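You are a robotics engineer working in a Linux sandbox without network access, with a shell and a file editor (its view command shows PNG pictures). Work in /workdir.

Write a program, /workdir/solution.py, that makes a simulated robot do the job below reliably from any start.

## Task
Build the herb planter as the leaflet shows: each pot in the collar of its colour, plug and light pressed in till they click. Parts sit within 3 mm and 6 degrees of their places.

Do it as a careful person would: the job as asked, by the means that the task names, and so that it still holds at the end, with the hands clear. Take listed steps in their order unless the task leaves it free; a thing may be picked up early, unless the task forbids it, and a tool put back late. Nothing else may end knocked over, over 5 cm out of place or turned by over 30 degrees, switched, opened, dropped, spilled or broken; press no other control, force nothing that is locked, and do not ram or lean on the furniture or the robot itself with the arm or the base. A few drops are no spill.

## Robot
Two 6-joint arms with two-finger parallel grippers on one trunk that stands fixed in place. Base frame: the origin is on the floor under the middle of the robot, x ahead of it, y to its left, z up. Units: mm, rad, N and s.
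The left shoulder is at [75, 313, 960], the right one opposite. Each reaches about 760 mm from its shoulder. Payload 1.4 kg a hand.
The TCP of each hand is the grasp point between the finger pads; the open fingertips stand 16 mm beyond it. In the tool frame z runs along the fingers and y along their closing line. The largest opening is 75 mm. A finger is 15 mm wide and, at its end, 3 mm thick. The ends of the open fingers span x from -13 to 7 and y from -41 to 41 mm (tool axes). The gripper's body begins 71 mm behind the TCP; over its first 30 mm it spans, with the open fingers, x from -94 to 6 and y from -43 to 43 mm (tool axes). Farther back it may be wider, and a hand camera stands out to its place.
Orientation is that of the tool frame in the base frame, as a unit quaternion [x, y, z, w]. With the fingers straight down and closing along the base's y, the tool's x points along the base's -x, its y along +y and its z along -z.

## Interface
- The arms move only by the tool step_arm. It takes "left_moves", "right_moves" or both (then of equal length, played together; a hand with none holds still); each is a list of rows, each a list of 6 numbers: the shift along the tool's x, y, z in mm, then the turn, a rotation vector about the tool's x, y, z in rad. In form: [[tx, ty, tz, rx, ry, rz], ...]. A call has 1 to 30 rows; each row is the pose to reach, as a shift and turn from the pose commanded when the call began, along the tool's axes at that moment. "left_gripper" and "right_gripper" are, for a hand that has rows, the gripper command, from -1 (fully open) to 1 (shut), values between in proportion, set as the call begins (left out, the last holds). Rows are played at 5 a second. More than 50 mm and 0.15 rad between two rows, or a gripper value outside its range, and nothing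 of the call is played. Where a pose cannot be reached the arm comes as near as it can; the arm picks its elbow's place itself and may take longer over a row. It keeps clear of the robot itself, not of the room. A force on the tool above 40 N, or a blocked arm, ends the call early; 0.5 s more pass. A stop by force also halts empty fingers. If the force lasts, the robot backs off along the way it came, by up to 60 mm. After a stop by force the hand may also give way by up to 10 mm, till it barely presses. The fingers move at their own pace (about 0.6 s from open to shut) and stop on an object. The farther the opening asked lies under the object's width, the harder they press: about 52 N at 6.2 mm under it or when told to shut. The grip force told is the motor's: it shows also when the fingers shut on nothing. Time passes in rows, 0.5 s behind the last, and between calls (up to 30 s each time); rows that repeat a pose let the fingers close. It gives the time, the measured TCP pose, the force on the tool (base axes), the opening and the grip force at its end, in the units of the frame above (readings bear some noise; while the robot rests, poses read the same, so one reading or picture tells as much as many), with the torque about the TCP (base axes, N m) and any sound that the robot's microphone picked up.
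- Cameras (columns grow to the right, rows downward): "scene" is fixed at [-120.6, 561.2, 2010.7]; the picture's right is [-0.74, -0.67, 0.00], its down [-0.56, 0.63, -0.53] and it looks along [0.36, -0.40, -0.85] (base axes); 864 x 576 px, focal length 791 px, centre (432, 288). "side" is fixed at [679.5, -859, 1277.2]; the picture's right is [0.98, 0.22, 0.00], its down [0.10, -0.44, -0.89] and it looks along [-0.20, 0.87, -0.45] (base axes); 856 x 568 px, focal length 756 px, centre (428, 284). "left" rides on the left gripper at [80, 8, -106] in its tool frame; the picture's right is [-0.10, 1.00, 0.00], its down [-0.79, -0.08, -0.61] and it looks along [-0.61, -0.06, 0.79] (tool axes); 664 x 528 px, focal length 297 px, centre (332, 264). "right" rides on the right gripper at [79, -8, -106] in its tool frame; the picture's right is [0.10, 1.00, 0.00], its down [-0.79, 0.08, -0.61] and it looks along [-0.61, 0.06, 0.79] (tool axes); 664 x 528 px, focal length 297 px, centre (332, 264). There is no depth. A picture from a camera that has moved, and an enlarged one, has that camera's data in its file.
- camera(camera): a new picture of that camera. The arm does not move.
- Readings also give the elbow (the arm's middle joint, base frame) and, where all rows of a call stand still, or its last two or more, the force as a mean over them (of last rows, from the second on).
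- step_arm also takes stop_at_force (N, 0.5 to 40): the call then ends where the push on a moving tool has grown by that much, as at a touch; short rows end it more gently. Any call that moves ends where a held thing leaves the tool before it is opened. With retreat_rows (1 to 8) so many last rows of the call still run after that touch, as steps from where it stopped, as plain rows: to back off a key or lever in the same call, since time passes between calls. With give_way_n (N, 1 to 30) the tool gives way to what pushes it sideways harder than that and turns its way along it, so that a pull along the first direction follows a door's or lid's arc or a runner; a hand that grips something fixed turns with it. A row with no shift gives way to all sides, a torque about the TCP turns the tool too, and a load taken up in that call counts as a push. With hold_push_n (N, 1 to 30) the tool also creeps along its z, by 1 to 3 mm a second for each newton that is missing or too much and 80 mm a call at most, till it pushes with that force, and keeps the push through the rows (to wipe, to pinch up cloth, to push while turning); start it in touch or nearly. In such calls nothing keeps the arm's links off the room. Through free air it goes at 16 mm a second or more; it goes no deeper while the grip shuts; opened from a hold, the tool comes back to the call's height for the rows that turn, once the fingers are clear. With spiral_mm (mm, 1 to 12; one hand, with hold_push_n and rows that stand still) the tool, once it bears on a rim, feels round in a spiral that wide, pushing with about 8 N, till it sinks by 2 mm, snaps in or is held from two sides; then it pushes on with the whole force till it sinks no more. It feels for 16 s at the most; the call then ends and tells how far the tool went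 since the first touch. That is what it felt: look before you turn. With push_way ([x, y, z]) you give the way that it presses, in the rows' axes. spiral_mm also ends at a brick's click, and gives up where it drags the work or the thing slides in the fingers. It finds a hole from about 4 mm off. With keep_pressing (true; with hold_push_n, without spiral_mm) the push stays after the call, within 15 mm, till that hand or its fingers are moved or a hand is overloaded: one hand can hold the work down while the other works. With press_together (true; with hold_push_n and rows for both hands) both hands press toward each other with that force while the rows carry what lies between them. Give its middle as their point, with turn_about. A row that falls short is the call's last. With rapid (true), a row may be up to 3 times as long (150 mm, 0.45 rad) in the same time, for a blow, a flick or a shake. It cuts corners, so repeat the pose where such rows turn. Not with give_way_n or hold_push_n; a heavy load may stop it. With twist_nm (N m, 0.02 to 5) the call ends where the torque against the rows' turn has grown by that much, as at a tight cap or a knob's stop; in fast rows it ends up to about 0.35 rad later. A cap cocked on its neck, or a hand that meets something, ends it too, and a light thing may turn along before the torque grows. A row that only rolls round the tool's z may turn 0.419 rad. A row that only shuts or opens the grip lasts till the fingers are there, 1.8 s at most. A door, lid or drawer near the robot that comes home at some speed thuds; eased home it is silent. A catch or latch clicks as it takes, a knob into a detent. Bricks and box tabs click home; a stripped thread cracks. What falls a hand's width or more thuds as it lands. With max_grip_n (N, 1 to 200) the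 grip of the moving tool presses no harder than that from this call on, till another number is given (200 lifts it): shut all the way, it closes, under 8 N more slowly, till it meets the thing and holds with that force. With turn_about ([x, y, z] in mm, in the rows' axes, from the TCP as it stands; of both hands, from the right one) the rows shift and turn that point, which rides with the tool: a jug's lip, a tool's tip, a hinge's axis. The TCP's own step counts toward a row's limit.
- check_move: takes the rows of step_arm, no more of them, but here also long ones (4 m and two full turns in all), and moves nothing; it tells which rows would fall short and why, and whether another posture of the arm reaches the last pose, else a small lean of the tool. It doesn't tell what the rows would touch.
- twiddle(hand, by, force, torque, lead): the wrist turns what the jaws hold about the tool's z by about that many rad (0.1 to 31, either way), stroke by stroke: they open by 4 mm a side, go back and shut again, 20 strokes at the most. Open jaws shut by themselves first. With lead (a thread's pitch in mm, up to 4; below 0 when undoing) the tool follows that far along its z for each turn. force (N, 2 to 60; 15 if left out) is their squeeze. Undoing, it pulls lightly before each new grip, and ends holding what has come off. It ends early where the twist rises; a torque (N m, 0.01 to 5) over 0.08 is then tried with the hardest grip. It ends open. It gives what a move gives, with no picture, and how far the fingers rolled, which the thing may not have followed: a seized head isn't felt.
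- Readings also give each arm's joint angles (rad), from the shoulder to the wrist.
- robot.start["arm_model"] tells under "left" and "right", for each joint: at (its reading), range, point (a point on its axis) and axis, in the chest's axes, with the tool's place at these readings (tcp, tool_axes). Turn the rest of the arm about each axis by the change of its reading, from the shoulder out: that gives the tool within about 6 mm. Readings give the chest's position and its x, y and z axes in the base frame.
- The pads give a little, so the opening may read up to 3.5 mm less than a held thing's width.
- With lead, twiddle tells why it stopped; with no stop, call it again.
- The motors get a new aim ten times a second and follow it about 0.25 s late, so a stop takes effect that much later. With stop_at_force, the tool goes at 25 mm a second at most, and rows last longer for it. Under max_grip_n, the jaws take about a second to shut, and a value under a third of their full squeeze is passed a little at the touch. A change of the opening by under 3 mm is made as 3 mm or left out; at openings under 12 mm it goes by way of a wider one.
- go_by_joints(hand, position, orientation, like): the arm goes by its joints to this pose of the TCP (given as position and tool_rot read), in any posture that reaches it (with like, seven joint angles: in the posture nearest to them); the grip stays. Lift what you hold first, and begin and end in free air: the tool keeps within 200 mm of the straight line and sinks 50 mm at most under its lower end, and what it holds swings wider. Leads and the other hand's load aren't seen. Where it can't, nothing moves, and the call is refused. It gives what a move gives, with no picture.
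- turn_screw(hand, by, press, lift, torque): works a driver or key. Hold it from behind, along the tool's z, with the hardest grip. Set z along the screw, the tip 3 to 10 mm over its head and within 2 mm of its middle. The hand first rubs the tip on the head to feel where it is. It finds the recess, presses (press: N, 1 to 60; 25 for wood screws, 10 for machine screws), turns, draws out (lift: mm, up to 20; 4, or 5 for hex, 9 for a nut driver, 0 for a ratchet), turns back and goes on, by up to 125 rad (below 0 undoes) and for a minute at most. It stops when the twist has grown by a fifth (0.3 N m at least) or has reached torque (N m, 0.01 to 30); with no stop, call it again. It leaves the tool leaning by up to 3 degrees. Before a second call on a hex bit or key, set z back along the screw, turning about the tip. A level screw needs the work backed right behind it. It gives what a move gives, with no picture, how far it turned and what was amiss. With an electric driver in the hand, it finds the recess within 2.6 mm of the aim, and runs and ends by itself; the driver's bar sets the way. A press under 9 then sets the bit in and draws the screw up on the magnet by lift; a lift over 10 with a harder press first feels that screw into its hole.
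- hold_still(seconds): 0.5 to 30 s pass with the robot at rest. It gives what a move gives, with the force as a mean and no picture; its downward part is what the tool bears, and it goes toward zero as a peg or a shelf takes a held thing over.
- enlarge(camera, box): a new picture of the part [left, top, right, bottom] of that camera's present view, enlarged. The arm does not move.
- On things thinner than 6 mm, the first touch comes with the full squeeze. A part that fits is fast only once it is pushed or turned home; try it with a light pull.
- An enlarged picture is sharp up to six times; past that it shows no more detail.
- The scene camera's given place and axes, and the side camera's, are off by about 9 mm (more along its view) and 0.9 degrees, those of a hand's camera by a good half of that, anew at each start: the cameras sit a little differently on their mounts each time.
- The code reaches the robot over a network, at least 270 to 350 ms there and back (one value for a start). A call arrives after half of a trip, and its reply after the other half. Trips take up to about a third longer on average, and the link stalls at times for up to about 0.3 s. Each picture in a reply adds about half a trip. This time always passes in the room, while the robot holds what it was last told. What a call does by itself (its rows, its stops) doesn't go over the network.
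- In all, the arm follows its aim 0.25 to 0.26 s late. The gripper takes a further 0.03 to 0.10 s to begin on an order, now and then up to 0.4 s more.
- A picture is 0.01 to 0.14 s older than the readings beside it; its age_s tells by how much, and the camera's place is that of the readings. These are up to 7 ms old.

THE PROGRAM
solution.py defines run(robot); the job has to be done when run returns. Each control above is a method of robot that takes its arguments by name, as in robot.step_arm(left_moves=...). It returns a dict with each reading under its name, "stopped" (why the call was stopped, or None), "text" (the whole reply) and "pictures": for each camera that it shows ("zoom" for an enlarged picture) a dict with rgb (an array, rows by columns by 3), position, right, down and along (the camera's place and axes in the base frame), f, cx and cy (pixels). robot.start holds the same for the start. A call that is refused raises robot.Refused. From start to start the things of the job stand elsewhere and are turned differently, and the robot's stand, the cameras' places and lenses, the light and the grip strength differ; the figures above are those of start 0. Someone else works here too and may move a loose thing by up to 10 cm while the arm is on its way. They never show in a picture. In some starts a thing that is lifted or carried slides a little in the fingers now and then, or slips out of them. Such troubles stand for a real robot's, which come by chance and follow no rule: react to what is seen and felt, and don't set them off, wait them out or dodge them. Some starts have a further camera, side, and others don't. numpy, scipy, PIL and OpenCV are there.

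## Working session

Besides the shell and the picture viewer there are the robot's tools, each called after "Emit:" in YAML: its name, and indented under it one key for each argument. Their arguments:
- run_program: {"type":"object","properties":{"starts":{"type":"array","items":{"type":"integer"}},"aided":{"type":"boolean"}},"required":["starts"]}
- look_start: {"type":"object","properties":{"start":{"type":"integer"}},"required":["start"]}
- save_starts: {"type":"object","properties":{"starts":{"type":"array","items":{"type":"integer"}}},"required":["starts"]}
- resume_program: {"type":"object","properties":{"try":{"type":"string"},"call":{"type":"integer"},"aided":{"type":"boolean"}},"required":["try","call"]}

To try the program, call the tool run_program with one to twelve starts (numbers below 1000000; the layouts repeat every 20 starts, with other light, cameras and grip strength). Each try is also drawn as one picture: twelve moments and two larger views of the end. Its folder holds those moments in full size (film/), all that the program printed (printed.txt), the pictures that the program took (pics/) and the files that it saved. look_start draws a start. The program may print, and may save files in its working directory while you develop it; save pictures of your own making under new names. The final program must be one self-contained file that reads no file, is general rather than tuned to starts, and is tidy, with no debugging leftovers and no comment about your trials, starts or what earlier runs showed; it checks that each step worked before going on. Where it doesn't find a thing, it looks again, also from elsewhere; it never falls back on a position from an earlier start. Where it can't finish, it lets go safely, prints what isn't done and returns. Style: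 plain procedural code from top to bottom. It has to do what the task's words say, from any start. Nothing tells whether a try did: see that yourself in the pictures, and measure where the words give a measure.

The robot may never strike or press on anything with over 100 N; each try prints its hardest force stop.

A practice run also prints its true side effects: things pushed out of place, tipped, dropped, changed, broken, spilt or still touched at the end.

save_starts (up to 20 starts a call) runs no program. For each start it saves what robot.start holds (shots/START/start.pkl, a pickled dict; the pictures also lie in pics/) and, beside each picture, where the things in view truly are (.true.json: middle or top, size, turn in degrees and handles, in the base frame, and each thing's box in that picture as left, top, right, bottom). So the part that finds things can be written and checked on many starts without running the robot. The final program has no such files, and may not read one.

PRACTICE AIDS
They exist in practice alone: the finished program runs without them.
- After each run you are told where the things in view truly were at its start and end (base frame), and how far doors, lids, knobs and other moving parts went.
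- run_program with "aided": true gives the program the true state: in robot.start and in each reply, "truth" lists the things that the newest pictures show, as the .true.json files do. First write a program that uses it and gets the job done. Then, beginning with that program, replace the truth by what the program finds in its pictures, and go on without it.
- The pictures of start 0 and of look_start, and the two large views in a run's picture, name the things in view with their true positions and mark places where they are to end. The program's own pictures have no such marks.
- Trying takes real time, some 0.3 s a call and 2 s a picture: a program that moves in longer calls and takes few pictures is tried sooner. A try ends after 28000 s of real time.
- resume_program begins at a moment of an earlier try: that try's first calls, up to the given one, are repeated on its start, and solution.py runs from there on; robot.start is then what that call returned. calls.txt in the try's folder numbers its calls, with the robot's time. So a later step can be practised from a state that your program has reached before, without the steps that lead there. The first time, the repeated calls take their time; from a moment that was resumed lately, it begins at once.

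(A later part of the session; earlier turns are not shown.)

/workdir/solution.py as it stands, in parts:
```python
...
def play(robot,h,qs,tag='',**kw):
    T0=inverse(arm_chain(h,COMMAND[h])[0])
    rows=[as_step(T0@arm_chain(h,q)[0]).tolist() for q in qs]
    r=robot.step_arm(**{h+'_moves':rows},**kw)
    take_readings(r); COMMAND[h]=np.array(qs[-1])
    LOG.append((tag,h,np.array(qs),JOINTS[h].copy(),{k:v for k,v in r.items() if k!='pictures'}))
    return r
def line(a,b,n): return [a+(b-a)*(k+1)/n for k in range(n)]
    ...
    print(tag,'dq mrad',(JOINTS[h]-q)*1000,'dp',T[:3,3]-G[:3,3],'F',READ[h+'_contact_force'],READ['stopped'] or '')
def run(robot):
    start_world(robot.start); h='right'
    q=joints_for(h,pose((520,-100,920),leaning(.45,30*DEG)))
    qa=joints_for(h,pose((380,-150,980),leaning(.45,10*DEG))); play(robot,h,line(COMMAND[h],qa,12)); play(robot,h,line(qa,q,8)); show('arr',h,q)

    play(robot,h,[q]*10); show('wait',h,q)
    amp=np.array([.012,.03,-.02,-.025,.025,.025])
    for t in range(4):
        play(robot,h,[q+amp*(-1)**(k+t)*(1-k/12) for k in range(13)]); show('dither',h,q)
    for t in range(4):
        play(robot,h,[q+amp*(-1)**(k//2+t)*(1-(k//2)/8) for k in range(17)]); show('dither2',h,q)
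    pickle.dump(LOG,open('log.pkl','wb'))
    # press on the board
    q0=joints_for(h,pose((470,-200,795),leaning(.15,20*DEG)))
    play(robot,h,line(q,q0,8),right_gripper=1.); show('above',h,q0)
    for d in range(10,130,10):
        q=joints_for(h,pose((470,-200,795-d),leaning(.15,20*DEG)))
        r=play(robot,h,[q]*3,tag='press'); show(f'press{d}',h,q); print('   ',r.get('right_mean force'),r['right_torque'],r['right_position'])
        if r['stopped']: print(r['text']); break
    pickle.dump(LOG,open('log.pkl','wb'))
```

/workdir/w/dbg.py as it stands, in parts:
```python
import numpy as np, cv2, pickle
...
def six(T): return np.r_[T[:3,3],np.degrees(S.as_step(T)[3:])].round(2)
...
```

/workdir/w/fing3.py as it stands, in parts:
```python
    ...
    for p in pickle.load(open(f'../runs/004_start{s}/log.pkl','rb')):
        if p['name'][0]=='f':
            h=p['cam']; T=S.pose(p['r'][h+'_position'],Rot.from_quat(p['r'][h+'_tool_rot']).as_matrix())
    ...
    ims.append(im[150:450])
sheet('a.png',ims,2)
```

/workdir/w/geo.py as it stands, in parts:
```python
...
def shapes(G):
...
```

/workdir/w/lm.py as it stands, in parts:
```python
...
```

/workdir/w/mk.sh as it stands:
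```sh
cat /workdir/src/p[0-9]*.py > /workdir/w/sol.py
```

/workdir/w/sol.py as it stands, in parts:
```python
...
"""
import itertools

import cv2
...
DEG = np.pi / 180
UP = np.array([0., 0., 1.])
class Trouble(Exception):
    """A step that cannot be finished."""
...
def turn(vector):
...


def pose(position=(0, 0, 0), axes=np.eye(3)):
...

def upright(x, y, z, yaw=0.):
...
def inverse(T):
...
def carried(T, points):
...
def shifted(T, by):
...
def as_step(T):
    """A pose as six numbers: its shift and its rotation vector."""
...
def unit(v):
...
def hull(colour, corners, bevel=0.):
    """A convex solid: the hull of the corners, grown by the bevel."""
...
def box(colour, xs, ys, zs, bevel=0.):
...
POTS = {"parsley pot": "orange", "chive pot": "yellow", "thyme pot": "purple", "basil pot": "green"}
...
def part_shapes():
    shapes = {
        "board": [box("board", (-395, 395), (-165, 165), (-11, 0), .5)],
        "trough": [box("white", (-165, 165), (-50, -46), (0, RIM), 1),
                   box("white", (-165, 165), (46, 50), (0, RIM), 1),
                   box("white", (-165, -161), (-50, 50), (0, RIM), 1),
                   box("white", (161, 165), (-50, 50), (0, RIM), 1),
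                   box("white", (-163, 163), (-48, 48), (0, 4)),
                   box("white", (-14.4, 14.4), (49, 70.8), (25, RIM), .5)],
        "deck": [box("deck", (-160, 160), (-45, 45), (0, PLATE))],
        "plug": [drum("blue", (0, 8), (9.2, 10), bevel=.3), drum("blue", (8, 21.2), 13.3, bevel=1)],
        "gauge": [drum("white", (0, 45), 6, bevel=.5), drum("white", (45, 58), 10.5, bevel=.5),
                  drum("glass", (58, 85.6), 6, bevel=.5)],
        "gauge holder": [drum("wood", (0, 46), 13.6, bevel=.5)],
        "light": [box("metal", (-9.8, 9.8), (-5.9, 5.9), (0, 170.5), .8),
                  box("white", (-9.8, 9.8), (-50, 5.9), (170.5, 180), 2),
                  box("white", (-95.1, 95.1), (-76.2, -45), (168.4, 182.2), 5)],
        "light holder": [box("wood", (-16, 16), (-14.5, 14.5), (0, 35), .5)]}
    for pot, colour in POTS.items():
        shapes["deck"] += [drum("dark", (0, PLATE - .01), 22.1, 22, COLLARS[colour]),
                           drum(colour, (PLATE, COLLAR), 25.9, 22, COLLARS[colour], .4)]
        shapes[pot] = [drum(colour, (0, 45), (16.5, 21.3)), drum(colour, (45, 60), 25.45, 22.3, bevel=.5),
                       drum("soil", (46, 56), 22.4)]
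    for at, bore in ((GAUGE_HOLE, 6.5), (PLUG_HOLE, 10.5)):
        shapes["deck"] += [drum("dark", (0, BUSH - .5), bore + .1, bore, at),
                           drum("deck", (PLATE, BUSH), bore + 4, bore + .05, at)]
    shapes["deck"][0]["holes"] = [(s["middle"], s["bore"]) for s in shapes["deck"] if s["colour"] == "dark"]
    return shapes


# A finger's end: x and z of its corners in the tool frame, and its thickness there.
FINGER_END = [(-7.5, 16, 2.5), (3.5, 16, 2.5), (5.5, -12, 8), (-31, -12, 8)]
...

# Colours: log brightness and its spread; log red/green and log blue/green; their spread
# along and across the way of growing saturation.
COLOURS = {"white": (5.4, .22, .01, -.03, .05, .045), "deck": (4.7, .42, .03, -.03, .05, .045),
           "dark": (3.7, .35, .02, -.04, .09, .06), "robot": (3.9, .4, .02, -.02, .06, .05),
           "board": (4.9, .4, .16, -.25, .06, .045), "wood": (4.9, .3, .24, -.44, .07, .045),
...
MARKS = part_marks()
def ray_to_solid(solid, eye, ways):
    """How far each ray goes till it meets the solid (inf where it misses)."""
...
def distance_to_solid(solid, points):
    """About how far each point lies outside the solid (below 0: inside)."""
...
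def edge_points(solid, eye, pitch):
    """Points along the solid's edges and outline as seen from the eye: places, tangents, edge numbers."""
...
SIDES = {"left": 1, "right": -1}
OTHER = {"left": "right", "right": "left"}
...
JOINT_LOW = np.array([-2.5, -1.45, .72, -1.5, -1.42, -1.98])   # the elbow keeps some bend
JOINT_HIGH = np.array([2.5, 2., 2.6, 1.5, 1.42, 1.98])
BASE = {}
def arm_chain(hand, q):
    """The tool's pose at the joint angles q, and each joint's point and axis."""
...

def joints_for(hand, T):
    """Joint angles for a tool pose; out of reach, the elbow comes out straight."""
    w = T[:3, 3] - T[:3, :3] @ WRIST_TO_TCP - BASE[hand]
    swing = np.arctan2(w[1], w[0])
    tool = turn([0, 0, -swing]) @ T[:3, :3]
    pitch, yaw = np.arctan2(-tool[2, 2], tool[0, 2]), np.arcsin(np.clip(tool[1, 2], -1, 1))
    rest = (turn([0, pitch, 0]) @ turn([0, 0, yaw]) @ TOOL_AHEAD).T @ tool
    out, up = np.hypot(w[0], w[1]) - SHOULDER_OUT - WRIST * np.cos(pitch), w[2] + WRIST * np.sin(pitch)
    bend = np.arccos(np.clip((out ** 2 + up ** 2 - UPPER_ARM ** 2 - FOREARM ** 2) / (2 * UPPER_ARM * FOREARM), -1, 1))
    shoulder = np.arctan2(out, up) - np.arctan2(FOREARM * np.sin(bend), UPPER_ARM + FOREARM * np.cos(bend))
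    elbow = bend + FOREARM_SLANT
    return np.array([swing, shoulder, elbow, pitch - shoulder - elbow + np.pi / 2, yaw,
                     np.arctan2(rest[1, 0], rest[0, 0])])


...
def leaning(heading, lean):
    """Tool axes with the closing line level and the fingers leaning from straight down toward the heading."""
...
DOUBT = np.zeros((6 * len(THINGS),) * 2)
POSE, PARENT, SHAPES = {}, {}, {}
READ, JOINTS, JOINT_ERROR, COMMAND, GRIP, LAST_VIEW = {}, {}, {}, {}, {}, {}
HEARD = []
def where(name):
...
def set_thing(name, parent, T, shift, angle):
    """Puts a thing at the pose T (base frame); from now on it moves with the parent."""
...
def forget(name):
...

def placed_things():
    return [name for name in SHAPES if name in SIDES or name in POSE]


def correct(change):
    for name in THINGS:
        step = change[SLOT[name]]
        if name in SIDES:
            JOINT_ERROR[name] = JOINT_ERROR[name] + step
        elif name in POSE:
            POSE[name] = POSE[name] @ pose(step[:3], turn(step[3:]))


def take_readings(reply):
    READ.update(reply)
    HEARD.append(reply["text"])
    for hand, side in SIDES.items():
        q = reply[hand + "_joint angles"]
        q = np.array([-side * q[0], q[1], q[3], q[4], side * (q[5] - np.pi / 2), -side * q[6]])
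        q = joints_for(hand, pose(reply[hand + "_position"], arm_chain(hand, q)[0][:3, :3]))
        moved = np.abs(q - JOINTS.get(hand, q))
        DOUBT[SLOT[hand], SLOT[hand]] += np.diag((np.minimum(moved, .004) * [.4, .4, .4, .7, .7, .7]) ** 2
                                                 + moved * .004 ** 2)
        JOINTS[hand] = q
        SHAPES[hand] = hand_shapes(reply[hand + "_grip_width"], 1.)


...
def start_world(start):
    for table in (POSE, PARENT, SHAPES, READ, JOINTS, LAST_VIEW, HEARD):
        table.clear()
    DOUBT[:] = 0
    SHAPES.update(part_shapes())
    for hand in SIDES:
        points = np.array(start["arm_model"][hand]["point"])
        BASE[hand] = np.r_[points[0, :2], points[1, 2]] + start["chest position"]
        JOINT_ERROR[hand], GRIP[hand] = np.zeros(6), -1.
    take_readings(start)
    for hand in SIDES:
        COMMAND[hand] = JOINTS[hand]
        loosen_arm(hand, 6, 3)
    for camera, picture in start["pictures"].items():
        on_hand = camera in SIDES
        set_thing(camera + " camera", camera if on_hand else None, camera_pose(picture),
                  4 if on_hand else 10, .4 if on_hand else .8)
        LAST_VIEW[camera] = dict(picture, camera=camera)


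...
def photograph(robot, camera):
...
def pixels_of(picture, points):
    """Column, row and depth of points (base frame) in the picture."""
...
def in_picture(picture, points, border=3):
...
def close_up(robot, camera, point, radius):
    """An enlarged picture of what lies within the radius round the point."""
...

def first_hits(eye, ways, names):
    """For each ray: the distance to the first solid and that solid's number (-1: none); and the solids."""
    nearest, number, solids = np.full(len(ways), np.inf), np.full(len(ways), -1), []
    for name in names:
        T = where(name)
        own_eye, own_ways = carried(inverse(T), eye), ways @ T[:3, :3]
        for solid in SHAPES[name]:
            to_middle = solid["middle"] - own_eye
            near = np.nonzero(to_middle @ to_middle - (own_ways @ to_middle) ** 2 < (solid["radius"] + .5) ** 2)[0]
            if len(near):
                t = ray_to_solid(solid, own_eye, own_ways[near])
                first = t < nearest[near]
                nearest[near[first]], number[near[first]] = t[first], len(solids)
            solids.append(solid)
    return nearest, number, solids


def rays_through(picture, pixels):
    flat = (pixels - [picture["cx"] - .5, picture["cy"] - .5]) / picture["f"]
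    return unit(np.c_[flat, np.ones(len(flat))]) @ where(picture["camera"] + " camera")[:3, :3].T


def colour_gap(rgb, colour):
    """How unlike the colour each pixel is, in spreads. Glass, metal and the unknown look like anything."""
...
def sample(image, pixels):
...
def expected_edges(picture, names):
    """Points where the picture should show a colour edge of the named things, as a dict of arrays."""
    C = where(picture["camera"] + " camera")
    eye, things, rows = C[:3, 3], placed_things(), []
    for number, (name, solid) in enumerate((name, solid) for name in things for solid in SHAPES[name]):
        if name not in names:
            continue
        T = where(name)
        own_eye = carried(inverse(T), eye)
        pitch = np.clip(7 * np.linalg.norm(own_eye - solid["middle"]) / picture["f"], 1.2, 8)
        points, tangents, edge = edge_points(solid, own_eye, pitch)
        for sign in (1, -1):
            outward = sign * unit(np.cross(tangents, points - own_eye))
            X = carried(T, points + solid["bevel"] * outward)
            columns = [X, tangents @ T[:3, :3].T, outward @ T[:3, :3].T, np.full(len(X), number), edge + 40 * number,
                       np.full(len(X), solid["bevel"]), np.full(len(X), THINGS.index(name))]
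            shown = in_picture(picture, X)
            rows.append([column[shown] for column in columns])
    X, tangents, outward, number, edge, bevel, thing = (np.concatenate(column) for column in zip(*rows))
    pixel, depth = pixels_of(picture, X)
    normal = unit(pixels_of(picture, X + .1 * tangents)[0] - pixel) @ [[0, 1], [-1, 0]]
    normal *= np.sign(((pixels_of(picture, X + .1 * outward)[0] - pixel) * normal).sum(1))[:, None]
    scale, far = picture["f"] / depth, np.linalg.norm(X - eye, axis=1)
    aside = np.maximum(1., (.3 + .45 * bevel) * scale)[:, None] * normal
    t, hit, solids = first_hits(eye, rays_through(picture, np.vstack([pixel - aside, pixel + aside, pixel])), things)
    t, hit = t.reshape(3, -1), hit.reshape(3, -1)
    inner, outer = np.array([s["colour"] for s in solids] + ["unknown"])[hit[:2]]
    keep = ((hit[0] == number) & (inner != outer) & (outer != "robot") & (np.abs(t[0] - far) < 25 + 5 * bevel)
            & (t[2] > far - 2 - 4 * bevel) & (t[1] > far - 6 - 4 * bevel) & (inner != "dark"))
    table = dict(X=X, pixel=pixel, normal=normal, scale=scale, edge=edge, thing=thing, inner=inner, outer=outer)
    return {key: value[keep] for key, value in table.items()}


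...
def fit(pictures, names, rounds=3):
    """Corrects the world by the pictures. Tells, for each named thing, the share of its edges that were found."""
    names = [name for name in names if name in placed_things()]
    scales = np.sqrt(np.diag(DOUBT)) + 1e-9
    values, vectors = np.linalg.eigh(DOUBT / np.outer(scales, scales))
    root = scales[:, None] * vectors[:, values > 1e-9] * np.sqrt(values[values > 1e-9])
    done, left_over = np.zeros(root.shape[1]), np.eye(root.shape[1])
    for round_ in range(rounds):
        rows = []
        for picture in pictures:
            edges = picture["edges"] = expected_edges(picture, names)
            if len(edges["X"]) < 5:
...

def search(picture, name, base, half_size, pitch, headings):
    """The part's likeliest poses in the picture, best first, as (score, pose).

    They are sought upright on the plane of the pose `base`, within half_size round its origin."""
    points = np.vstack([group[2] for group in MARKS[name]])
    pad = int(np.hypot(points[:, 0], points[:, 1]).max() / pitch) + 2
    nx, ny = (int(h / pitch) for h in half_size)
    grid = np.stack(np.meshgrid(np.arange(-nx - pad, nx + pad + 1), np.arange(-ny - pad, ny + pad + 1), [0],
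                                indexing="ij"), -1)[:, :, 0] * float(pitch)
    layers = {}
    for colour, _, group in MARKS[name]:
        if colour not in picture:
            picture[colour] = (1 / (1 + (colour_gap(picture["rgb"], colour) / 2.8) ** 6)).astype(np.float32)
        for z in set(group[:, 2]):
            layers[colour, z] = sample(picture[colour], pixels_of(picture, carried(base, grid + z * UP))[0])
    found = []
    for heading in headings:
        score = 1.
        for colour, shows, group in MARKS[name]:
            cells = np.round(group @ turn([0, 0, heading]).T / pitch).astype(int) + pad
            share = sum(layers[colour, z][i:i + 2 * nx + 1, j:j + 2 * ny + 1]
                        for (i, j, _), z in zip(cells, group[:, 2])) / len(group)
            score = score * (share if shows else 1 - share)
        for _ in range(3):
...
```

View /workdir/w/a.png

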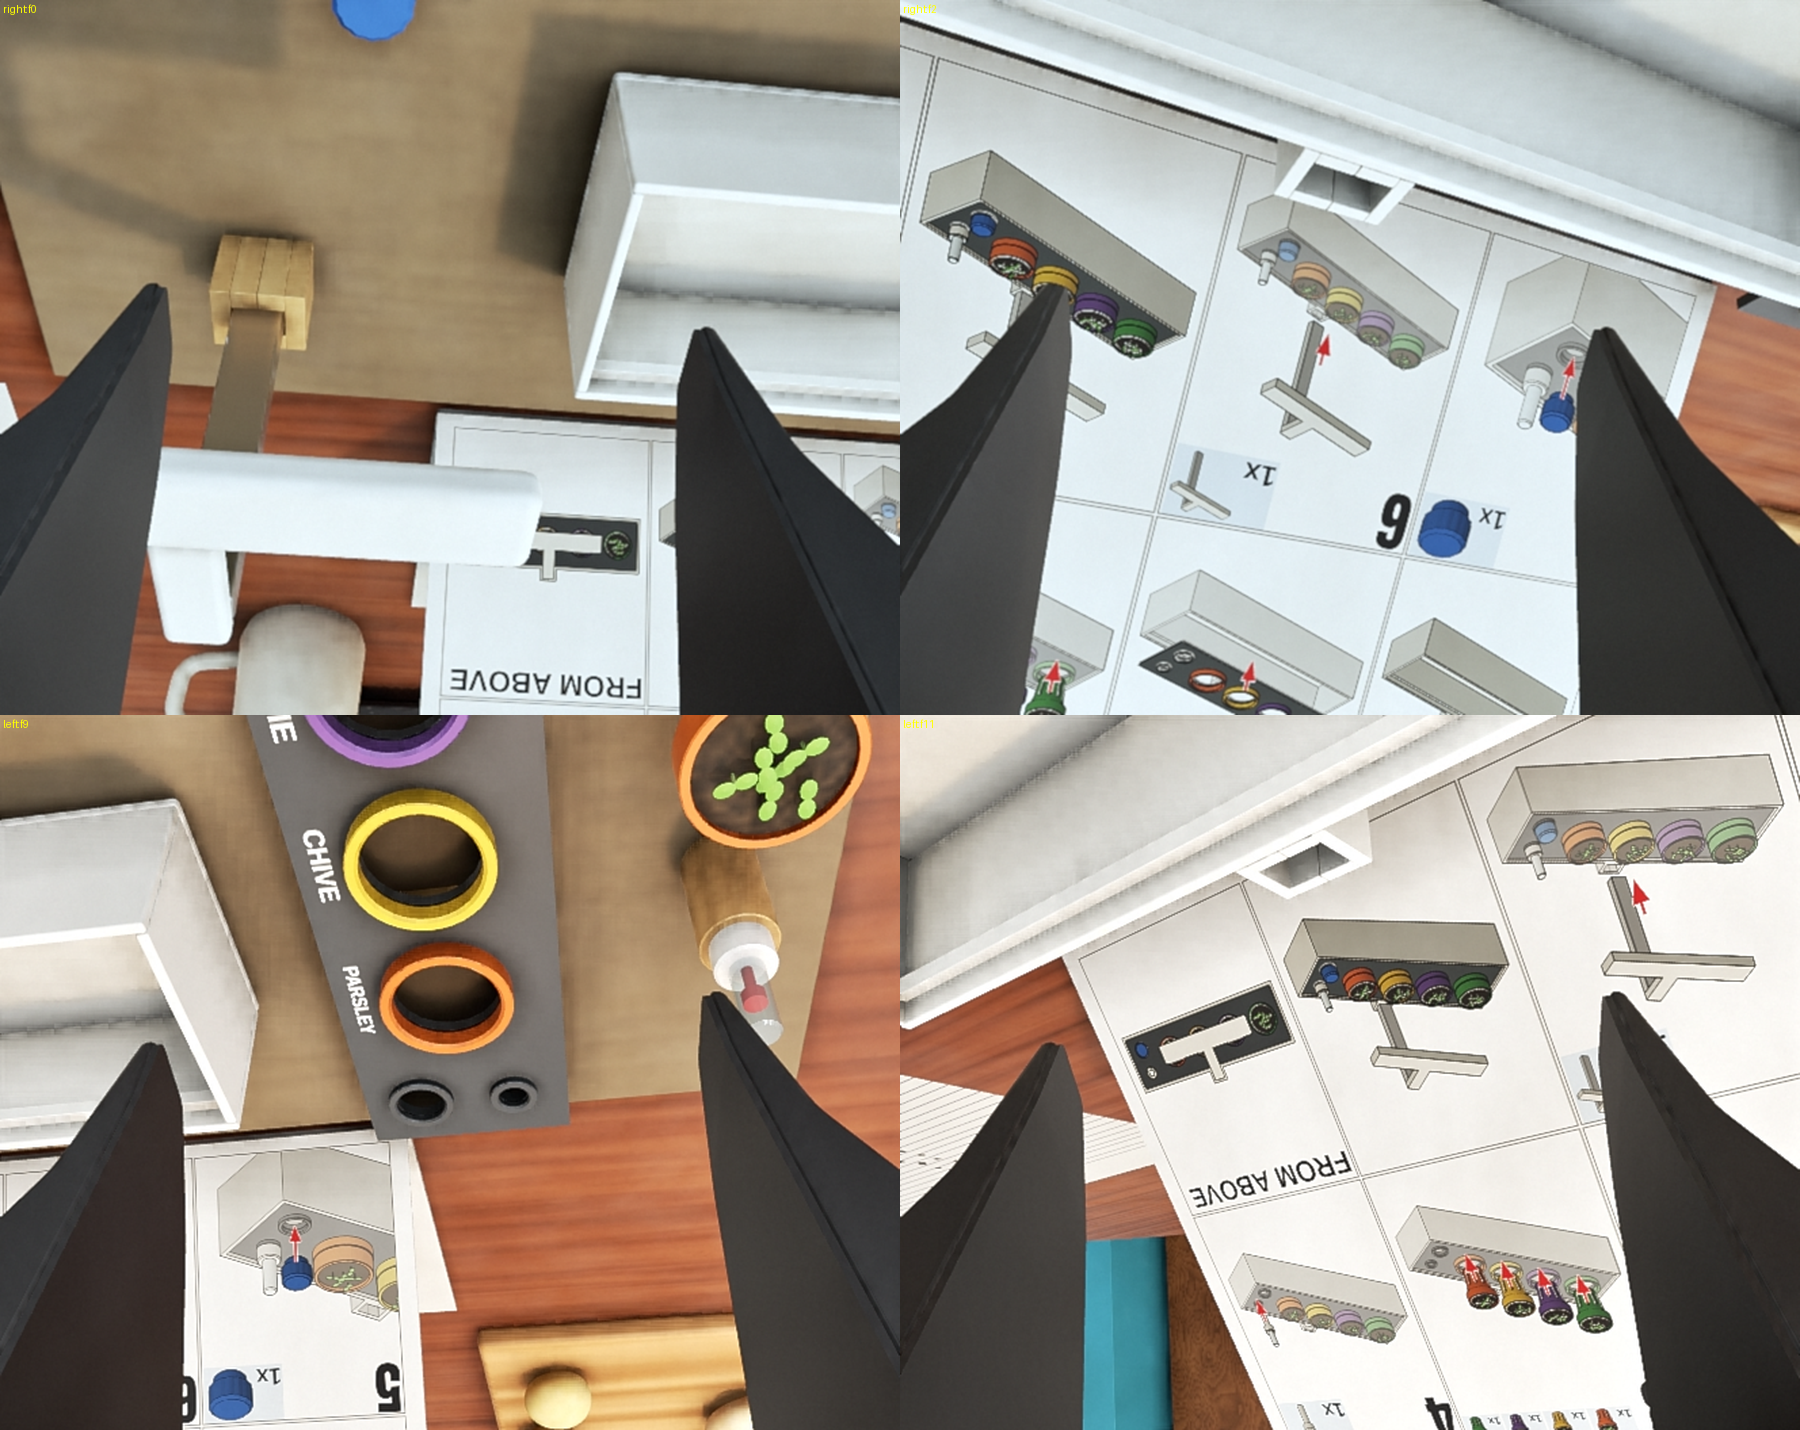

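```bash
cd /workdir/w; sed -i "s/if p\['name'\]\[0\]=='f':/if p['name'][0]=='f' and p['cam'] in S.SIDES:/; s/sheet('a.png',ims,2)/sheet('a.png',ims,2,600)/" fing3.py; time python fing3.py
```

```text
[  4.74   2.81  -7.68  14.45 -26.25   4.76   7.25  -4.92] [-0.85 -0.16  1.3 ] [4.29 3.16 4.04] 0.11034363272535129
[  5.33   2.71 -17.61   2.52 -24.56   4.82   7.41  -5.35] [-0.44 -0.16  1.26] [4.3  3.16 4.04] 0.10719168986985893
[  5.51   2.52 -17.06   4.13 -25.18   4.84   7.37  -4.93] [-0.62 -0.16  1.89] [4.3  3.15 4.06] 0.09960310270113001
[  5.49   2.48 -16.38   5.11 -25.27   4.7    7.41  -4.62] [-0.69 -0.16  1.86] [4.31 3.15 4.07] 0.1081023632302322
[((1, 'left'), array([-1.9,  2.5,  4. ])), ((1, 'right'), array([-0.3,  2.6, -0.5])), ((3, 'left'), array([-3.6,  1.6,  2.6])), ((3, 'right'), array([3.8, 4.5, 7.3])), ((16, 'left'), array([ 0. , -1.1, -1.6])), ((16, 'right'), array([ 0.3, -0. , -0.8])), ((18, 'left'), array([-1.8, -9.7,  5.6])), ((18, 'right'), array([ 7.5,  1.2, -6.3]))]
real	0m47.655s
user	0m54.502s
sys	0m0.284s
```

View /workdir/w/a.png

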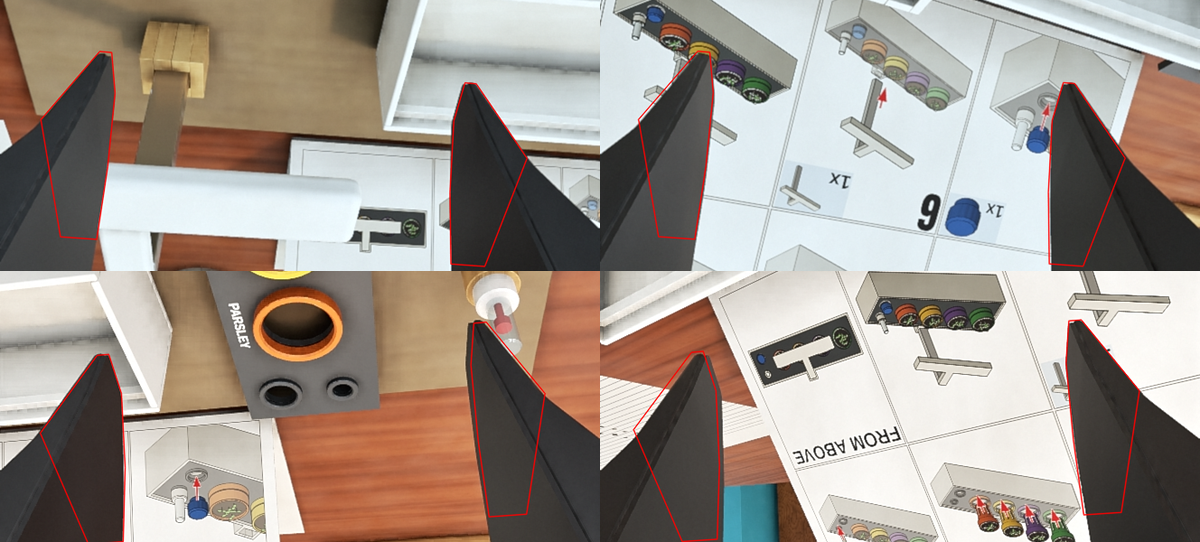

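```bash
cd /workdir; python - <<'E'
s=open('solution.py').read()
s=s[:s.index("def run")]+'''def run(robot):
    start_world(robot.start); h='right'; rng=np.random.default_rng(0)
    q=joints_for(h,pose((560,-100,920),leaning(.4,40*DEG)))
    qa=joints_for(h,pose((380,-150,980),leaning(.45,10*DEG))); play(robot,h,line(COMMAND[h],qa,12)); play(robot,h,line(qa,q,8))
    amp=np.array([.012,.03,-.02,-.025,.025,.025])
    sch={'A':[(-1)**k*(1-k/12) for k in range(13)],'B':[1.5*(-1)**k*(1-k/12) for k in range(13)],'C':[1.5*(-1)**k*(1-k/28) for k in range(29)],
         'D':[(-1)**(k//2)*(1-(k//2)/14) for k in range(29)],'E':[(-1)**k*(1-k/28) for k in range(29)],'F':[.6*(-1)**k*(1-k/28) for k in range(29)]}
    R={k:[] for k in sch}; G=arm_chain(h,q)[0]
    for t in range(8):
        for n,sc in sch.items():
            play(robot,h,[q+rng.choice([-1,1],6)*np.abs(amp)*.8])
            sg=rng.choice([-1,1]); play(robot,h,[q]+[q+sg*amp*a for a in sc])
            R[n].append(np.r_[(JOINTS[h]-q)*1000,arm_chain(h,JOINTS[h])[0][:3,3]-G[:3,3]])
    for n in R: print(n,np.mean(R[n],0).round(1),np.std(R[n],0).round(1))
'''
open('solution.py','w').write(s)
E
```

```text
(no output)
```

Emit:
run_program:
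  starts: [2,7]

```text
start 2: the program ran to its end; ended at 334 s after 98 calls; force stops 0; side effects: none; picture: runs/008_start2/film.png
truly, at the start (base frame, mm): pot deck middle [550.0, 175.0, 780.0], turned 0.0 degrees; basil net pot middle [430.0, -400.0, 791.0], turned -90.0 degrees; thyme net pot middle [425.0, 280.0, 791.0], turned -90.0 degrees; chive net pot middle [430.0, -315.0, 791.0], turned -90.0 degrees; parsley net pot middle [510.0, 280.0, 791.0], turned -90.0 degrees; water gauge middle [585.0, 280.0, 806.0], turned -90.0 degrees; filler plug middle [505.0, -320.0, 772.0], turned -90.0 degrees; planter light middle [597.0, -360.0, 851.0], turned -90.0 degrees; planter board middle [550.0, -70.0, 778.0], turned -90.0 degrees; herb trough middle [590.0, -70.0, 796.0], turned -90.0 degrees
truly, at the end (base frame, mm): pot deck middle [550.0, 175.0, 780.0], turned 0.0 degrees; basil net pot middle [430.0, -400.0, 791.0], turned -90.0 degrees; thyme net pot middle [425.0, 280.0, 791.0], turned -90.0 degrees; chive net pot middle [430.0, -315.0, 791.0], turned -90.0 degrees; parsley net pot middle [510.0, 280.0, 791.0], turned -90.0 degrees; water gauge middle [585.0, 280.0, 806.0], turned -90.0 degrees; filler plug middle [505.0, -320.0, 772.0], turned -90.0 degrees; planter light middle [597.0, -360.0, 851.0], turned -90.0 degrees; herb trough middle [590.0, -70.0, 796.0], turned -90.0 degrees; planter board middle [550.0, -70.0, 778.0], turned -90.0 degrees; planter leaflet middle [833.0, -66.0, 883.0], turned -91.0 degrees
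A [ 0.3  6.1 -3.2  1.1 -0.2  1.   0.2  0.3 -2.1] [0.9 3.2 3.1 3.2 1.  1.1 0.6 0.5 1. ]
B [-0.5  3.3 -0.4 -0.4  0.9 -0.   0.1 -0.1 -1.5] [0.8 1.9 2.9 3.  1.5 1.  0.4 0.3 0.6]
C [-0.6  5.2 -2.5  2.3 -0.8  0.7  0.1 -0.4 -2. ] [0.6 1.9 1.9 2.5 1.1 0.5 0.6 0.4 0.6]
D [-0.3  5.3 -3.5  2.7  0.3 -0.1  0.1 -0.1 -1.7] [1.  2.  2.4 2.9 2.3 1.7 0.7 0.4 1.5]
E [ 0.1  4.5 -1.3  0.3 -1.1  1.1  0.1 -0.  -1.9] [0.5 2.4 2.5 2.  1.6 0.8 0.6 0.4 1. ]
F [-0.4  3.7 -2.3  1.2  0.   0.9  0.2 -0.1 -1.2] [0.6 3.7 2.7 2.9 1.3 0.5 0.4 0.2 1.9]

start 7: the program ran to its end; ended at 332 s after 98 calls; force stops 0; side effects: none; picture: runs/008_start7/film.png
truly, at the start (base frame, mm): pot deck middle [550.0, 175.0, 780.0], turned 0.0 degrees; basil net pot middle [430.0, -400.0, 791.0], turned -90.0 degrees; thyme net pot middle [425.0, 280.0, 791.0], turned -90.0 degrees; chive net pot middle [430.0, -315.0, 791.0], turned -90.0 degrees; parsley net pot middle [510.0, 280.0, 791.0], turned -90.0 degrees; water gauge middle [585.0, 280.0, 806.0], turned -90.0 degrees; filler plug middle [505.0, -320.0, 772.0], turned -90.0 degrees; planter light middle [597.0, -360.0, 851.0], turned -90.0 degrees
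truly, at the end (base frame, mm): pot deck middle [550.0, 175.0, 780.0], turned 0.0 degrees; basil net pot middle [430.0, -400.0, 791.0], turned -90.0 degrees; thyme net pot middle [425.0, 280.0, 791.0], turned -90.0 degrees; chive net pot middle [430.0, -315.0, 791.0], turned -90.0 degrees; parsley net pot middle [510.0, 280.0, 791.0], turned -90.0 degrees; water gauge middle [585.0, 280.0, 806.0], turned -90.0 degrees; filler plug middle [505.0, -320.0, 772.0], turned -90.0 degrees; planter light middle [597.0, -360.0, 851.0], turned -90.0 degrees; herb trough middle [590.0, -70.0, 796.0], turned -90.0 degrees; planter board middle [550.0, -70.0, 778.0], turned -90.0 degrees; planter leaflet middle [825.0, -70.0, 883.0], turned -90.0 degrees
A [-0.7  5.4 -3.7  3.6  1.6  0.4 -0.  -0.1 -1.8] [0.8 2.6 2.  2.5 1.1 0.7 0.5 0.6 1.3]
B [ 0.7  5.  -4.7  3.6  0.9  1.1  0.   0.6 -1.3] [0.7 1.7 3.5 2.4 2.1 1.6 0.5 0.5 0.6]
C [ 0.3  5.1 -4.2  4.6  1.3  1.1 -0.3  0.4 -1.6] [0.6 2.2 1.  1.4 2.1 0.8 0.4 0.3 1.2]
D [-0.4  4.3 -0.2  1.9  1.2  0.3 -0.5 -0.2 -2.3] [0.7 2.1 2.4 2.3 1.4 1.8 0.6 0.4 0.7]
E [ 0.2  4.5 -2.7  3.   1.9  1.9 -0.3  0.4 -1.6] [0.6 1.8 3.7 2.4 1.6 1.2 0.8 0.4 0.8]
F [-0.   3.7 -3.2  3.2  1.1  1.4 -0.1  0.2 -1.1] [0.5 3.8 2.5 2.  1.4 0.7 0.3 0.3 1.6]
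```

```bash
cd /workdir; python - <<'E'
s=open('src/p1_model.py').read()
a=s.index("# A finger's end:"); b=s.index("# Colours: log")
s=s[:a]+'''# Corners of a finger's pieces: x and z in the tool frame, and the finger's thickness there.
FINGER_END = [(-5, 16, 2.6), (5.3, 16, 2.6), (-16, 5, 4.8), (4.8, -8, 7.4), (-25.5, -8, 7.4)]
FINGER_MIDDLE = [(5, -8, 7.6), (-27, -8, 7.6), (7, -38, 22), (-60, -38, 18)]
FINGER_ROOT = [(7, -38, 22), (-60, -38, 18), (7, -66, 32), (-98, -66, 28), (-98, -52, 22)]
HAND_BODY = [box("robot", (-96, 8), (-46, 46), (-92, -66)), box("robot", (-92, -4), (-38, 38), (-205, -92)),
             box("robot", (-10, 80), (-14, 14), (-130, -114)), box("robot", (84, 104), (-24, 24), (-136, -108))]
LINKS = [[box("robot", (-45, 45), (-42, 42), (-45, 310))], [box("robot", (-62, 48), (-45, 45), (-45, 290))],
         [box("robot", (-45, 60), (-45, 45), (-35, 110))]]


@functools.lru_cache(None)
def hand_shapes(opening):
    return [hull(colour, [(x, side * (opening / 2 + y), z) for x, z, thick in corners for y in (0, thick)])
            for colour, corners in (("finger", FINGER_END), ("robot", FINGER_MIDDLE), ("robot", FINGER_ROOT))
            for side in (1, -1)] + HAND_BODY


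'''+s[b:]
s=s.replace('"robot": (3.9, .4, .02, -.02, .06, .05)','"finger": (3.9, .4, .02, -.02, .08, .06)')
s=s.replace("import itertools\n","import functools\nimport itertools\n")
s=s.replace('''    shapes["deck"][0]["holes"]''','''    shapes["deck"][0]["holes"]''')
s=s.replace('''def joints_for(hand, T):''','''def arm_solids(hand, q, opening):
    """The hand's and the arm's solids, as (pose, solid)."""
    T, points, axes = arm_chain(hand, q)
    solids = [(T, solid) for solid in hand_shapes(round(opening, 1))]
    for start, end, (link,) in zip(points[1:], points[2:], LINKS):
        along = unit(end - start)
        solids.append((pose(start, np.c_[np.cross(axes[1], along), axes[1], along]), link))
    return solids


def joints_for(hand, T):''').replace("(link,)","link").replace('''LINKS = [[box("robot", (-45, 45), (-42, 42), (-45, 310))], [box("robot", (-62, 48), (-45, 45), (-45, 290))],
         [box("robot", (-45, 60), (-45, 45), (-35, 110))]]''','''LINKS = [box("robot", (-45, 45), (-42, 42), (-45, 310)), box("robot", (-75, 40), (-45, 45), (-45, 290)),
         box("robot", (-55, 45), (-45, 45), (-35, 110))]''')
open('src/p1_model.py','w').write(s)

s=open('src/p2_world.py').read()
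s=s.replace('''def placed_things():
    return [name for name in SHAPES if name in SIDES or name in POSE]
''','''def placed_things():
    return [name for name in SHAPES if name in POSE]


def solids_of(*names):
    """The solids of these things and arms, as (pose, solid)."""
    solids = []
    for name in names:
        if name in SIDES:
            solids += arm_solids(name, JOINTS[name] + JOINT_ERROR[name], READ[name + "_grip_width"])
        else:
            T = where(name)
            solids += [(T, solid) for solid in SHAPES[name]]
    return solids
''')
s=s.replace('''        SHAPES[hand] = hand_shapes(reply[hand + "_grip_width"], 1.)
''','')
s=s.replace("JOINT_ERROR[hand], GRIP[hand] = np.zeros(6), -1.","JOINT_ERROR[hand], SAG[hand] = np.zeros(6), np.zeros(6)")
s=s.replace("COMMAND, GRIP, LAST_VIEW","COMMAND, SAG, LAST_VIEW")
a=s.index("def first_hits"); b=s.index("def rays_through")
s=s[:a]+'''def first_hits(eye, ways, solids):
    """For each ray: the distance to the first solid, and that solid's number (-1: none)."""
    nearest, number = np.full(len(ways), np.inf), np.full(len(ways), -1)
    for k, (T, solid) in enumerate(solids):
        to_middle = carried(T, solid["middle"]) - eye
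        near = np.nonzero(to_middle @ to_middle - (ways @ to_middle) ** 2 < (solid["radius"] + .5) ** 2)[0]
        if len(near):
            t = ray_to_solid(solid, carried(inverse(T), eye), ways[near] @ T[:3, :3])
            first = t < nearest[near]
            nearest[near[first]], number[near[first]] = t[first], k
    return nearest, number


'''+s[b:]
s=s.replace('''    eye, things, rows = C[:3, 3], placed_things(), []
    for number, (name, solid) in enumerate((name, solid) for name in things for solid in SHAPES[name]):
        if name not in names:
            continue
        T = where(name)
''','''    eye, rows = C[:3, 3], []
    owners, solids = zip(*[(name, solid) for name in [*SIDES, *placed_things()] for solid in solids_of(name)])
    for number, (name, (T, solid)) in enumerate(zip(owners, solids)):
        if name not in names or solid["colour"] == "robot":
            continue
''')
s=s.replace('''    t, hit, solids = first_hits(eye, rays_through(picture, np.vstack([pixel - aside, pixel + aside, pixel])), things)
''','''    t, hit = first_hits(eye, rays_through(picture, np.vstack([pixel - aside, pixel + aside, pixel])), solids)
''')
s=s.replace('''[s["colour"] for s in solids] + ["unknown"]''','''[s["colour"] for _, s in solids] + ["unknown"]''')
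s=s.replace('''(outer != "robot")''','''~np.isin(outer, ["robot", "finger"])''')
s=s.replace('''    names = [name for name in names if name in placed_things()]
''','')
a=s.index("def search(")
s=s[:a]+'''def colour_map(picture, colour):
    """How well each pixel shows the colour, leaving out what the things found so far account for."""
    height, width = picture["rgb"].shape[:2]
    pixels = np.mgrid[2:width:4, 2:height:4].T
    solids = solids_of(*SIDES, *placed_things())
    hit = first_hits(where(picture["camera"] + " camera")[:3, 3], rays_through(picture, pixels.reshape(-1, 2)), solids)[1]
    shown = np.array([s["colour"] for _, s in solids] + ["unknown"])[hit].reshape(pixels.shape[:2])
    known = cv2.resize(cv2.dilate(np.uint8(np.isin(shown, [colour, "robot"])), np.ones((3, 3))), (width, height))
    return np.float32((known == 0) / (1 + (colour_gap(picture["rgb"], colour) / 2.8) ** 6))


'''+s[a:]
s=s.replace('''    layers = {}
    for colour, _, group in MARKS[name]:
        if colour not in picture:
            picture[colour] = (1 / (1 + (colour_gap(picture["rgb"], colour) / 2.8) ** 6)).astype(np.float32)
        for z in set(group[:, 2]):
            layers[colour, z] = sample(picture[colour], pixels_of(picture, carried(base, grid + z * UP))[0])
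''','''    maps = {colour: colour_map(picture, colour) for colour in {mark[0] for mark in MARKS[name]}}
    layers = {(colour, z): sample(maps[colour], pixels_of(picture, carried(base, grid + z * UP))[0])
              for colour, _, group in MARKS[name] for z in set(group[:, 2])}
''')
open('src/p2_world.py','w').write(s)
E
cat > src/p3_motion.py <<'E'


# ---------------------------------------------------------------- moving

STIFFNESS = np.array([80., 80, 80, 11, 11, 11]) * 1000      # of the joints, N mm per rad
DITHER = np.array([.018, .045, -.03, -.037, .037, .037])    # shakes the joints free of their friction
OPEN = 75.
BEHIND_BOARD = hull("robot", [(x, y, z) for x in (-260, 260) for y, z in ((172, -20), (330, 260), (500, 260), (500, -20))])


def aim_for(hand, T):
    """The joint readings at which the tool truly is at T."""
    return joints_for(hand, T) - JOINT_ERROR[hand]


def slack(hand, T):
    """How far the nearest joint stays from its limit at the pose T (below 0: out of reach)."""
    q = aim_for(hand, T)
    return min((q - JOINT_LOW).min(), (JOINT_HIGH - q).min())


def subdivide(hand, path, step, angle):
    """The path of joint angles without its start, in steps of at most so many mm and rad."""
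    rows = []
    for a, b in zip(path, path[1:]):
        gap = as_step(inverse(arm_chain(hand, a)[0]) @ arm_chain(hand, b)[0])
        count = int(max(np.linalg.norm(gap[:3]) / step, np.linalg.norm(gap[3:]) / angle, np.abs(b - a).max() / angle))
        rows += list(np.linspace(a, b, count + 2)[1:])
    return rows


def play(robot, hand, path, **options):
    """Commands these joint angles in turn. Tells why it was stopped, if it was."""
    rows = subdivide(hand, [COMMAND[hand], *path], 45, .142)
    for first in range(0, len(rows), 30):
        origin, part = inverse(arm_chain(hand, COMMAND[hand])[0]), rows[first:first + 30]
        moves = [as_step(origin @ arm_chain(hand, q)[0]).tolist() for q in part]
        take_readings(robot.step_arm(**{hand + "_moves": moves}, **options))
        COMMAND[hand] = JOINTS[hand] if READ["stopped"] else part[-1]
        if READ["stopped"]:
            return READ["stopped"]
    return None


def set_grip(robot, hand, opening, force=200):
    """Sets the opening, or shuts (opening 0) with the force. Tells the opening that comes of it."""
    play(robot, hand, [COMMAND[hand]] * 8, max_grip_n=force, **{hand + "_gripper": 1 - 2 * min(opening, OPEN) / OPEN})
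    return READ[hand + "_grip_width"]


def dithered(path, size, fade=12):
    """The path with a dither on it that dies away at the end."""
    path = list(path) + [path[-1]] * fade
    return [q + DITHER * size * (-1) ** k * min(1, (len(path) - 1 - k) / fade) for k, q in enumerate(path)]


def line_to(hand, T, step):
    """Joint commands that take the tool straight from where it is to T."""
    start = where(hand)
    gap = as_step(inverse(start) @ T)
    count = int(max(np.linalg.norm(gap[:3]), np.linalg.norm(gap[3:]) * 300) / step) + 1
    return [aim_for(hand, start @ pose(gap[:3] * s, turn(gap[3:] * s))) - SAG[hand]
            for s in np.linspace(0, 1, count + 1)[1:]]


def glide(robot, hand, T, step=4, size=.45):
    """Goes straight and slowly to T, dithering lightly."""
    return play(robot, hand, dithered(line_to(hand, T, step), size, 6))


def settle(robot, hand, T, tolerance=1.5, size=1., points=((0, 0, 0),), tries=4):
    """Dithers in free air till these points of the tool are where they are at the pose T."""
    for _ in range(tries):
        play(robot, hand, dithered(line_to(hand, T, 8), size))
        SAG[hand] = np.clip(SAG[hand] + .6 * (JOINTS[hand] - aim_for(hand, T)), -.07, .07)
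        if np.linalg.norm(carried(where(hand), points) - carried(T, points), axis=1).max() < tolerance:
            return


def push_for(hand, point, force):
    """How far the joints must be commanded beyond where they are to exert the force at the point."""
    _, points, axes = arm_chain(hand, JOINTS[hand] + JOINT_ERROR[hand])
    return np.cross(axes, point - points) @ force / STIFFNESS


def outline(solids):
    for _, solid in solids:
        if "outline" not in solid:
            solid["outline"] = edge_points(solid, np.array([999., 0, 0]), 7)[0]
    return np.vstack([carried(T, solid["outline"]) for T, solid in solids])


def clearance(solids, obstacles, least=40.):
    """The least distance between two sets of solids, or `least` if it is more."""
    middles = np.array([np.r_[carried(T, s["middle"]), s["radius"]] for T, s in solids + obstacles])
    ours, theirs = middles[:len(solids), None], middles[None, len(solids):]
    close = np.linalg.norm((ours - theirs)[..., :3], axis=2) < (ours + theirs)[..., 3] + least
    solids, obstacles = list(itertools.compress(solids, close.any(1))), list(itertools.compress(obstacles, close.any(0)))
    for group, others in ((solids, obstacles), (obstacles, solids)) if solids else ():
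        points = outline(others)
        for T, solid in group:
            near = points[((points - carried(T, solid["middle"])) ** 2).sum(1) < (solid["radius"] + max(least, 0)) ** 2]
            if len(near):
                least = min(least, distance_to_solid(solid, carried(inverse(T), near)).min() - solid["bevel"] * ("zs" in solid))
    return least


def load_of(hand):
    return [name for name in placed_things() if PARENT[name] == hand]


def obstacles_for(hand, but=()):
    """What the hand must keep clear of, apart from the other arm."""
    solids = solids_of(*[name for name in placed_things() if name not in but and PARENT[name] != hand])
    return solids + [(where("board"), BEHIND_BOARD)] if "board" in POSE else solids


def travel(robot, hand, goal):
    """Takes the tool, with what it holds, through free air to the pose."""
    obstacles, start = obstacles_for(hand) + solids_of(OTHER[hand]), where(hand)

    def room_at(q):
        T = arm_chain(hand, q + JOINT_ERROR[hand])[0]
        load = [(T @ POSE[name], solid) for name in load_of(hand) for solid in SHAPES[name]]
        return clearance(arm_solids(hand, q + JOINT_ERROR[hand], READ[hand + "_grip_width"]) + load, obstacles), T[:3, 3]

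    ends = [room_at(aim_for(hand, T)) for T in (start, goal)]
    best = (-np.inf, None)
    for up, back in ((0, 0), (30, 0), (60, 0), (0, 60), (60, 60), (110, 40), (110, 120), (180, 80), (180, 200), (260, 200)):
        vias = [shifted(T, up * UP + back * unit((BASE[hand] - T[:3, 3]) * [1, 1, 0])) for T in (start, goal)]
        path = [aim_for(hand, T) for T in (start, *[T for T in vias if slack(hand, T) > -.1], goal)]
        spare = np.inf
        for q in subdivide(hand, path, 20, .08):
            room, point = room_at(q)
            spare = min(spare, room + 2 - min(22, *[end + .25 * np.linalg.norm(point - at) for end, at in ends]))
            if spare < best[0]:
                break
        best = max(best, (spare, path), key=lambda b: b[0])
        if spare >= 0:
            break
    if best[0] < -14 or slack(hand, goal) < -.15:
        raise Trouble(f"the {hand} arm has no free way")
    path = [q - SAG[hand] for q in best[1] for _ in range(2)]
    stopped = play(robot, hand, subdivide(hand, path, 20 if load_of(hand) else 30, .07 if load_of(hand) else .1))
    if stopped:
        raise Trouble(f"the {hand} arm was stopped: {stopped}")
E
cat > src/p4_find.py <<'E'


# ---------------------------------------------------------------- finding the parts

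# For each part as it stands on the board: the height of its foot, the headings it is sought at,
# and how much it may differ from standing level there (mm, degrees).
ALL_ROUND = np.arange(0, 360, 4) * DEG
STANDING = {"trough": (0, ALL_ROUND[46:], .3, .1), "deck": (12, ALL_ROUND, .5, .2), "light": (0, ALL_ROUND, 2, 2),
            "gauge": (2, [0], .7, 2), "plug": (0, [0], .3, .3), **{pot: (0, [0], .3, .3) for pot in POTS}}
FOUND = .45


def cameras():
    return [camera for camera in ("left", "right", "scene", "side") if camera in LAST_VIEW]


def anchors():
    return [name for name in placed_things() if "holder" not in name]


def pictures_of(robot, point, radius, which=None):
    """Close-ups of the place from all cameras that face it."""
    return [close_up(robot, camera, point, radius) for camera in which or cameras()
            if in_picture(LAST_VIEW[camera], point, 10)]


def stand(name, T):
    """Enters a part as standing on the board at about T."""
    _, headings, lift, tilt = STANDING[name]
    set_thing(name, "board", T, (7, 7, lift), (tilt, tilt, 3 * (len(headings) > 1)))
    if name + " holder" in SHAPES:
        set_thing(name + " holder", name, shifted(T, -STANDING[name][0] * UP), 0, 0)


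def best_fit(pictures, name, guesses, enter):
    """Tries the guesses of a thing's pose, and keeps the one that the pictures bear out best, if any."""
    def snapshot():
        return dict(POSE), dict(PARENT), dict(JOINT_ERROR), DOUBT.copy()

    def restore(state):
        for table, saved in zip((POSE, PARENT, JOINT_ERROR), state):
            table.clear()
            table.update(saved)
        DOUBT[:] = state[3]

    before = snapshot()
    best = (FOUND, before)
    for guess in guesses:
        enter(name, guess)
        best = max(best, (fit(pictures, [name])[name], snapshot()), key=lambda b: b[0])
        restore(before)
        if best[0] > .7:
            break
    restore(best[1])
    return best[1] is not before


def find(pictures, name):
    """Seeks the part on and round the board."""
    forget(name)
    forget(name + " holder")
    height, headings = STANDING[name][:2]
    base = shifted(where("board"), height * UP)
    if name == "trough":
        headings = headings + 88 * DEG
    guesses = sorted((guess for picture in pictures
                      for guess in search(picture, name, base, (450, 200), 3, headings)[:2] if guess[0] > .4),
                     key=lambda guess: -guess[0])
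    return best_fit(pictures, name, [T for _, T in guesses[:6]], stand)


def lookout(hand, number=0):
    """Poses high above the near edge of the work, from where the hand's camera overlooks it."""
    side = SIDES[hand]
    x, y, heading = ((330, 430, -25), (370, 180, -10), (400, 320, 0))[number]
    return pose((x, side * y, 1050), leaning(side * heading * DEG, 12 * DEG))


def overview(robot):
    pictures = [photograph(robot, hand) for hand in SIDES]
    fixed = [camera for camera in cameras() if camera not in SIDES]
    if "board" not in POSE:
        return pictures + [photograph(robot, camera) for camera in fixed]
    return pictures + pictures_of(robot, where("board")[:3, 3] + 60 * UP, 330, fixed)


def find_board(pictures):
    scene = next(picture for picture in pictures if picture["camera"] == "scene")
    guesses = sorted((search(scene, "board", upright(550, 0, z), (250, 350), 8, ALL_ROUND[46:])[0]
                      for z in range(660, 880, 20)), key=lambda guess: -guess[0])
    return best_fit(pictures, "board", [T for _, T in guesses[:4]],
                    lambda name, T: set_thing(name, None, T, (15, 15, 25), (.1, .1, 3)))


def survey(robot):
    """Calibrates the hands' cameras on the fingertips, and finds the board and every part."""
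    for number in range(3):
        for hand in SIDES:
            travel(robot, hand, lookout(hand, number))
            fit([close_up(robot, hand, where(hand)[:3, 3], 48)], [hand])
        pictures = overview(robot)
        if "board" in POSE or find_board(pictures):
            fit(pictures, anchors())
            for name in STANDING:
                if name not in POSE:
                    find(pictures, name)
            if all(name in POSE for name in STANDING):
                return
    raise Trouble("not found: " + ", ".join(name for name in ["board", *STANDING] if name not in POSE))
E
sh w/mk.sh; cat > w/rec.py <<'E'
"""dev wrapper: records robot calls for offline replay, logs fits"""
import sys,pickle,time,numpy as np,cv2
import sol as S
from dbg import six,fmt,overlay
from lm import sheet
class Rec:
    def __init__(s,robot): s.robot=robot; s.start=robot.start; s.Refused=robot.Refused; s.f=open('rec.pkl','wb'); pickle.dump(('start',{},robot.start),s.f); s.n=0
    def __getattr__(s,n):
        def call(**kw):
            r=getattr(s.robot,n)(**kw); s.n+=1; pickle.dump((n,kw,r),s.f); s.f.flush(); return r
        return call
def load(p):
    out=[]
    with open(p,'rb') as f:
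        while True:
            try: out.append(pickle.load(f))
            except EOFError: return out
class Replay:
    class Refused(Exception): pass
    def __init__(s,p): s.L=load(p); s.start=s.L[0][2]; s.n=0
    def __getattr__(s,n):
        def call(**kw):
            s.n+=1
            if s.n>=len(s.L): raise EOFError
            m,k,r=s.L[s.n]
            if m!=n or k.get('camera')!=kw.get('camera'): raise EOFError((s.n,m,n))
            return r
        return call
E
cat > solution.py <<'E'
import sys; sys.path.insert(0,'/workdir/w')
from rec import *
def run(robot):
    robot=Rec(robot); S.start_world(robot.start)
    try: S.survey(robot)
    except S.Trouble as e: print(e)
    for n in S.anchors(): print(n,six(S.where(n)))
E
```

```text
(no output)
```

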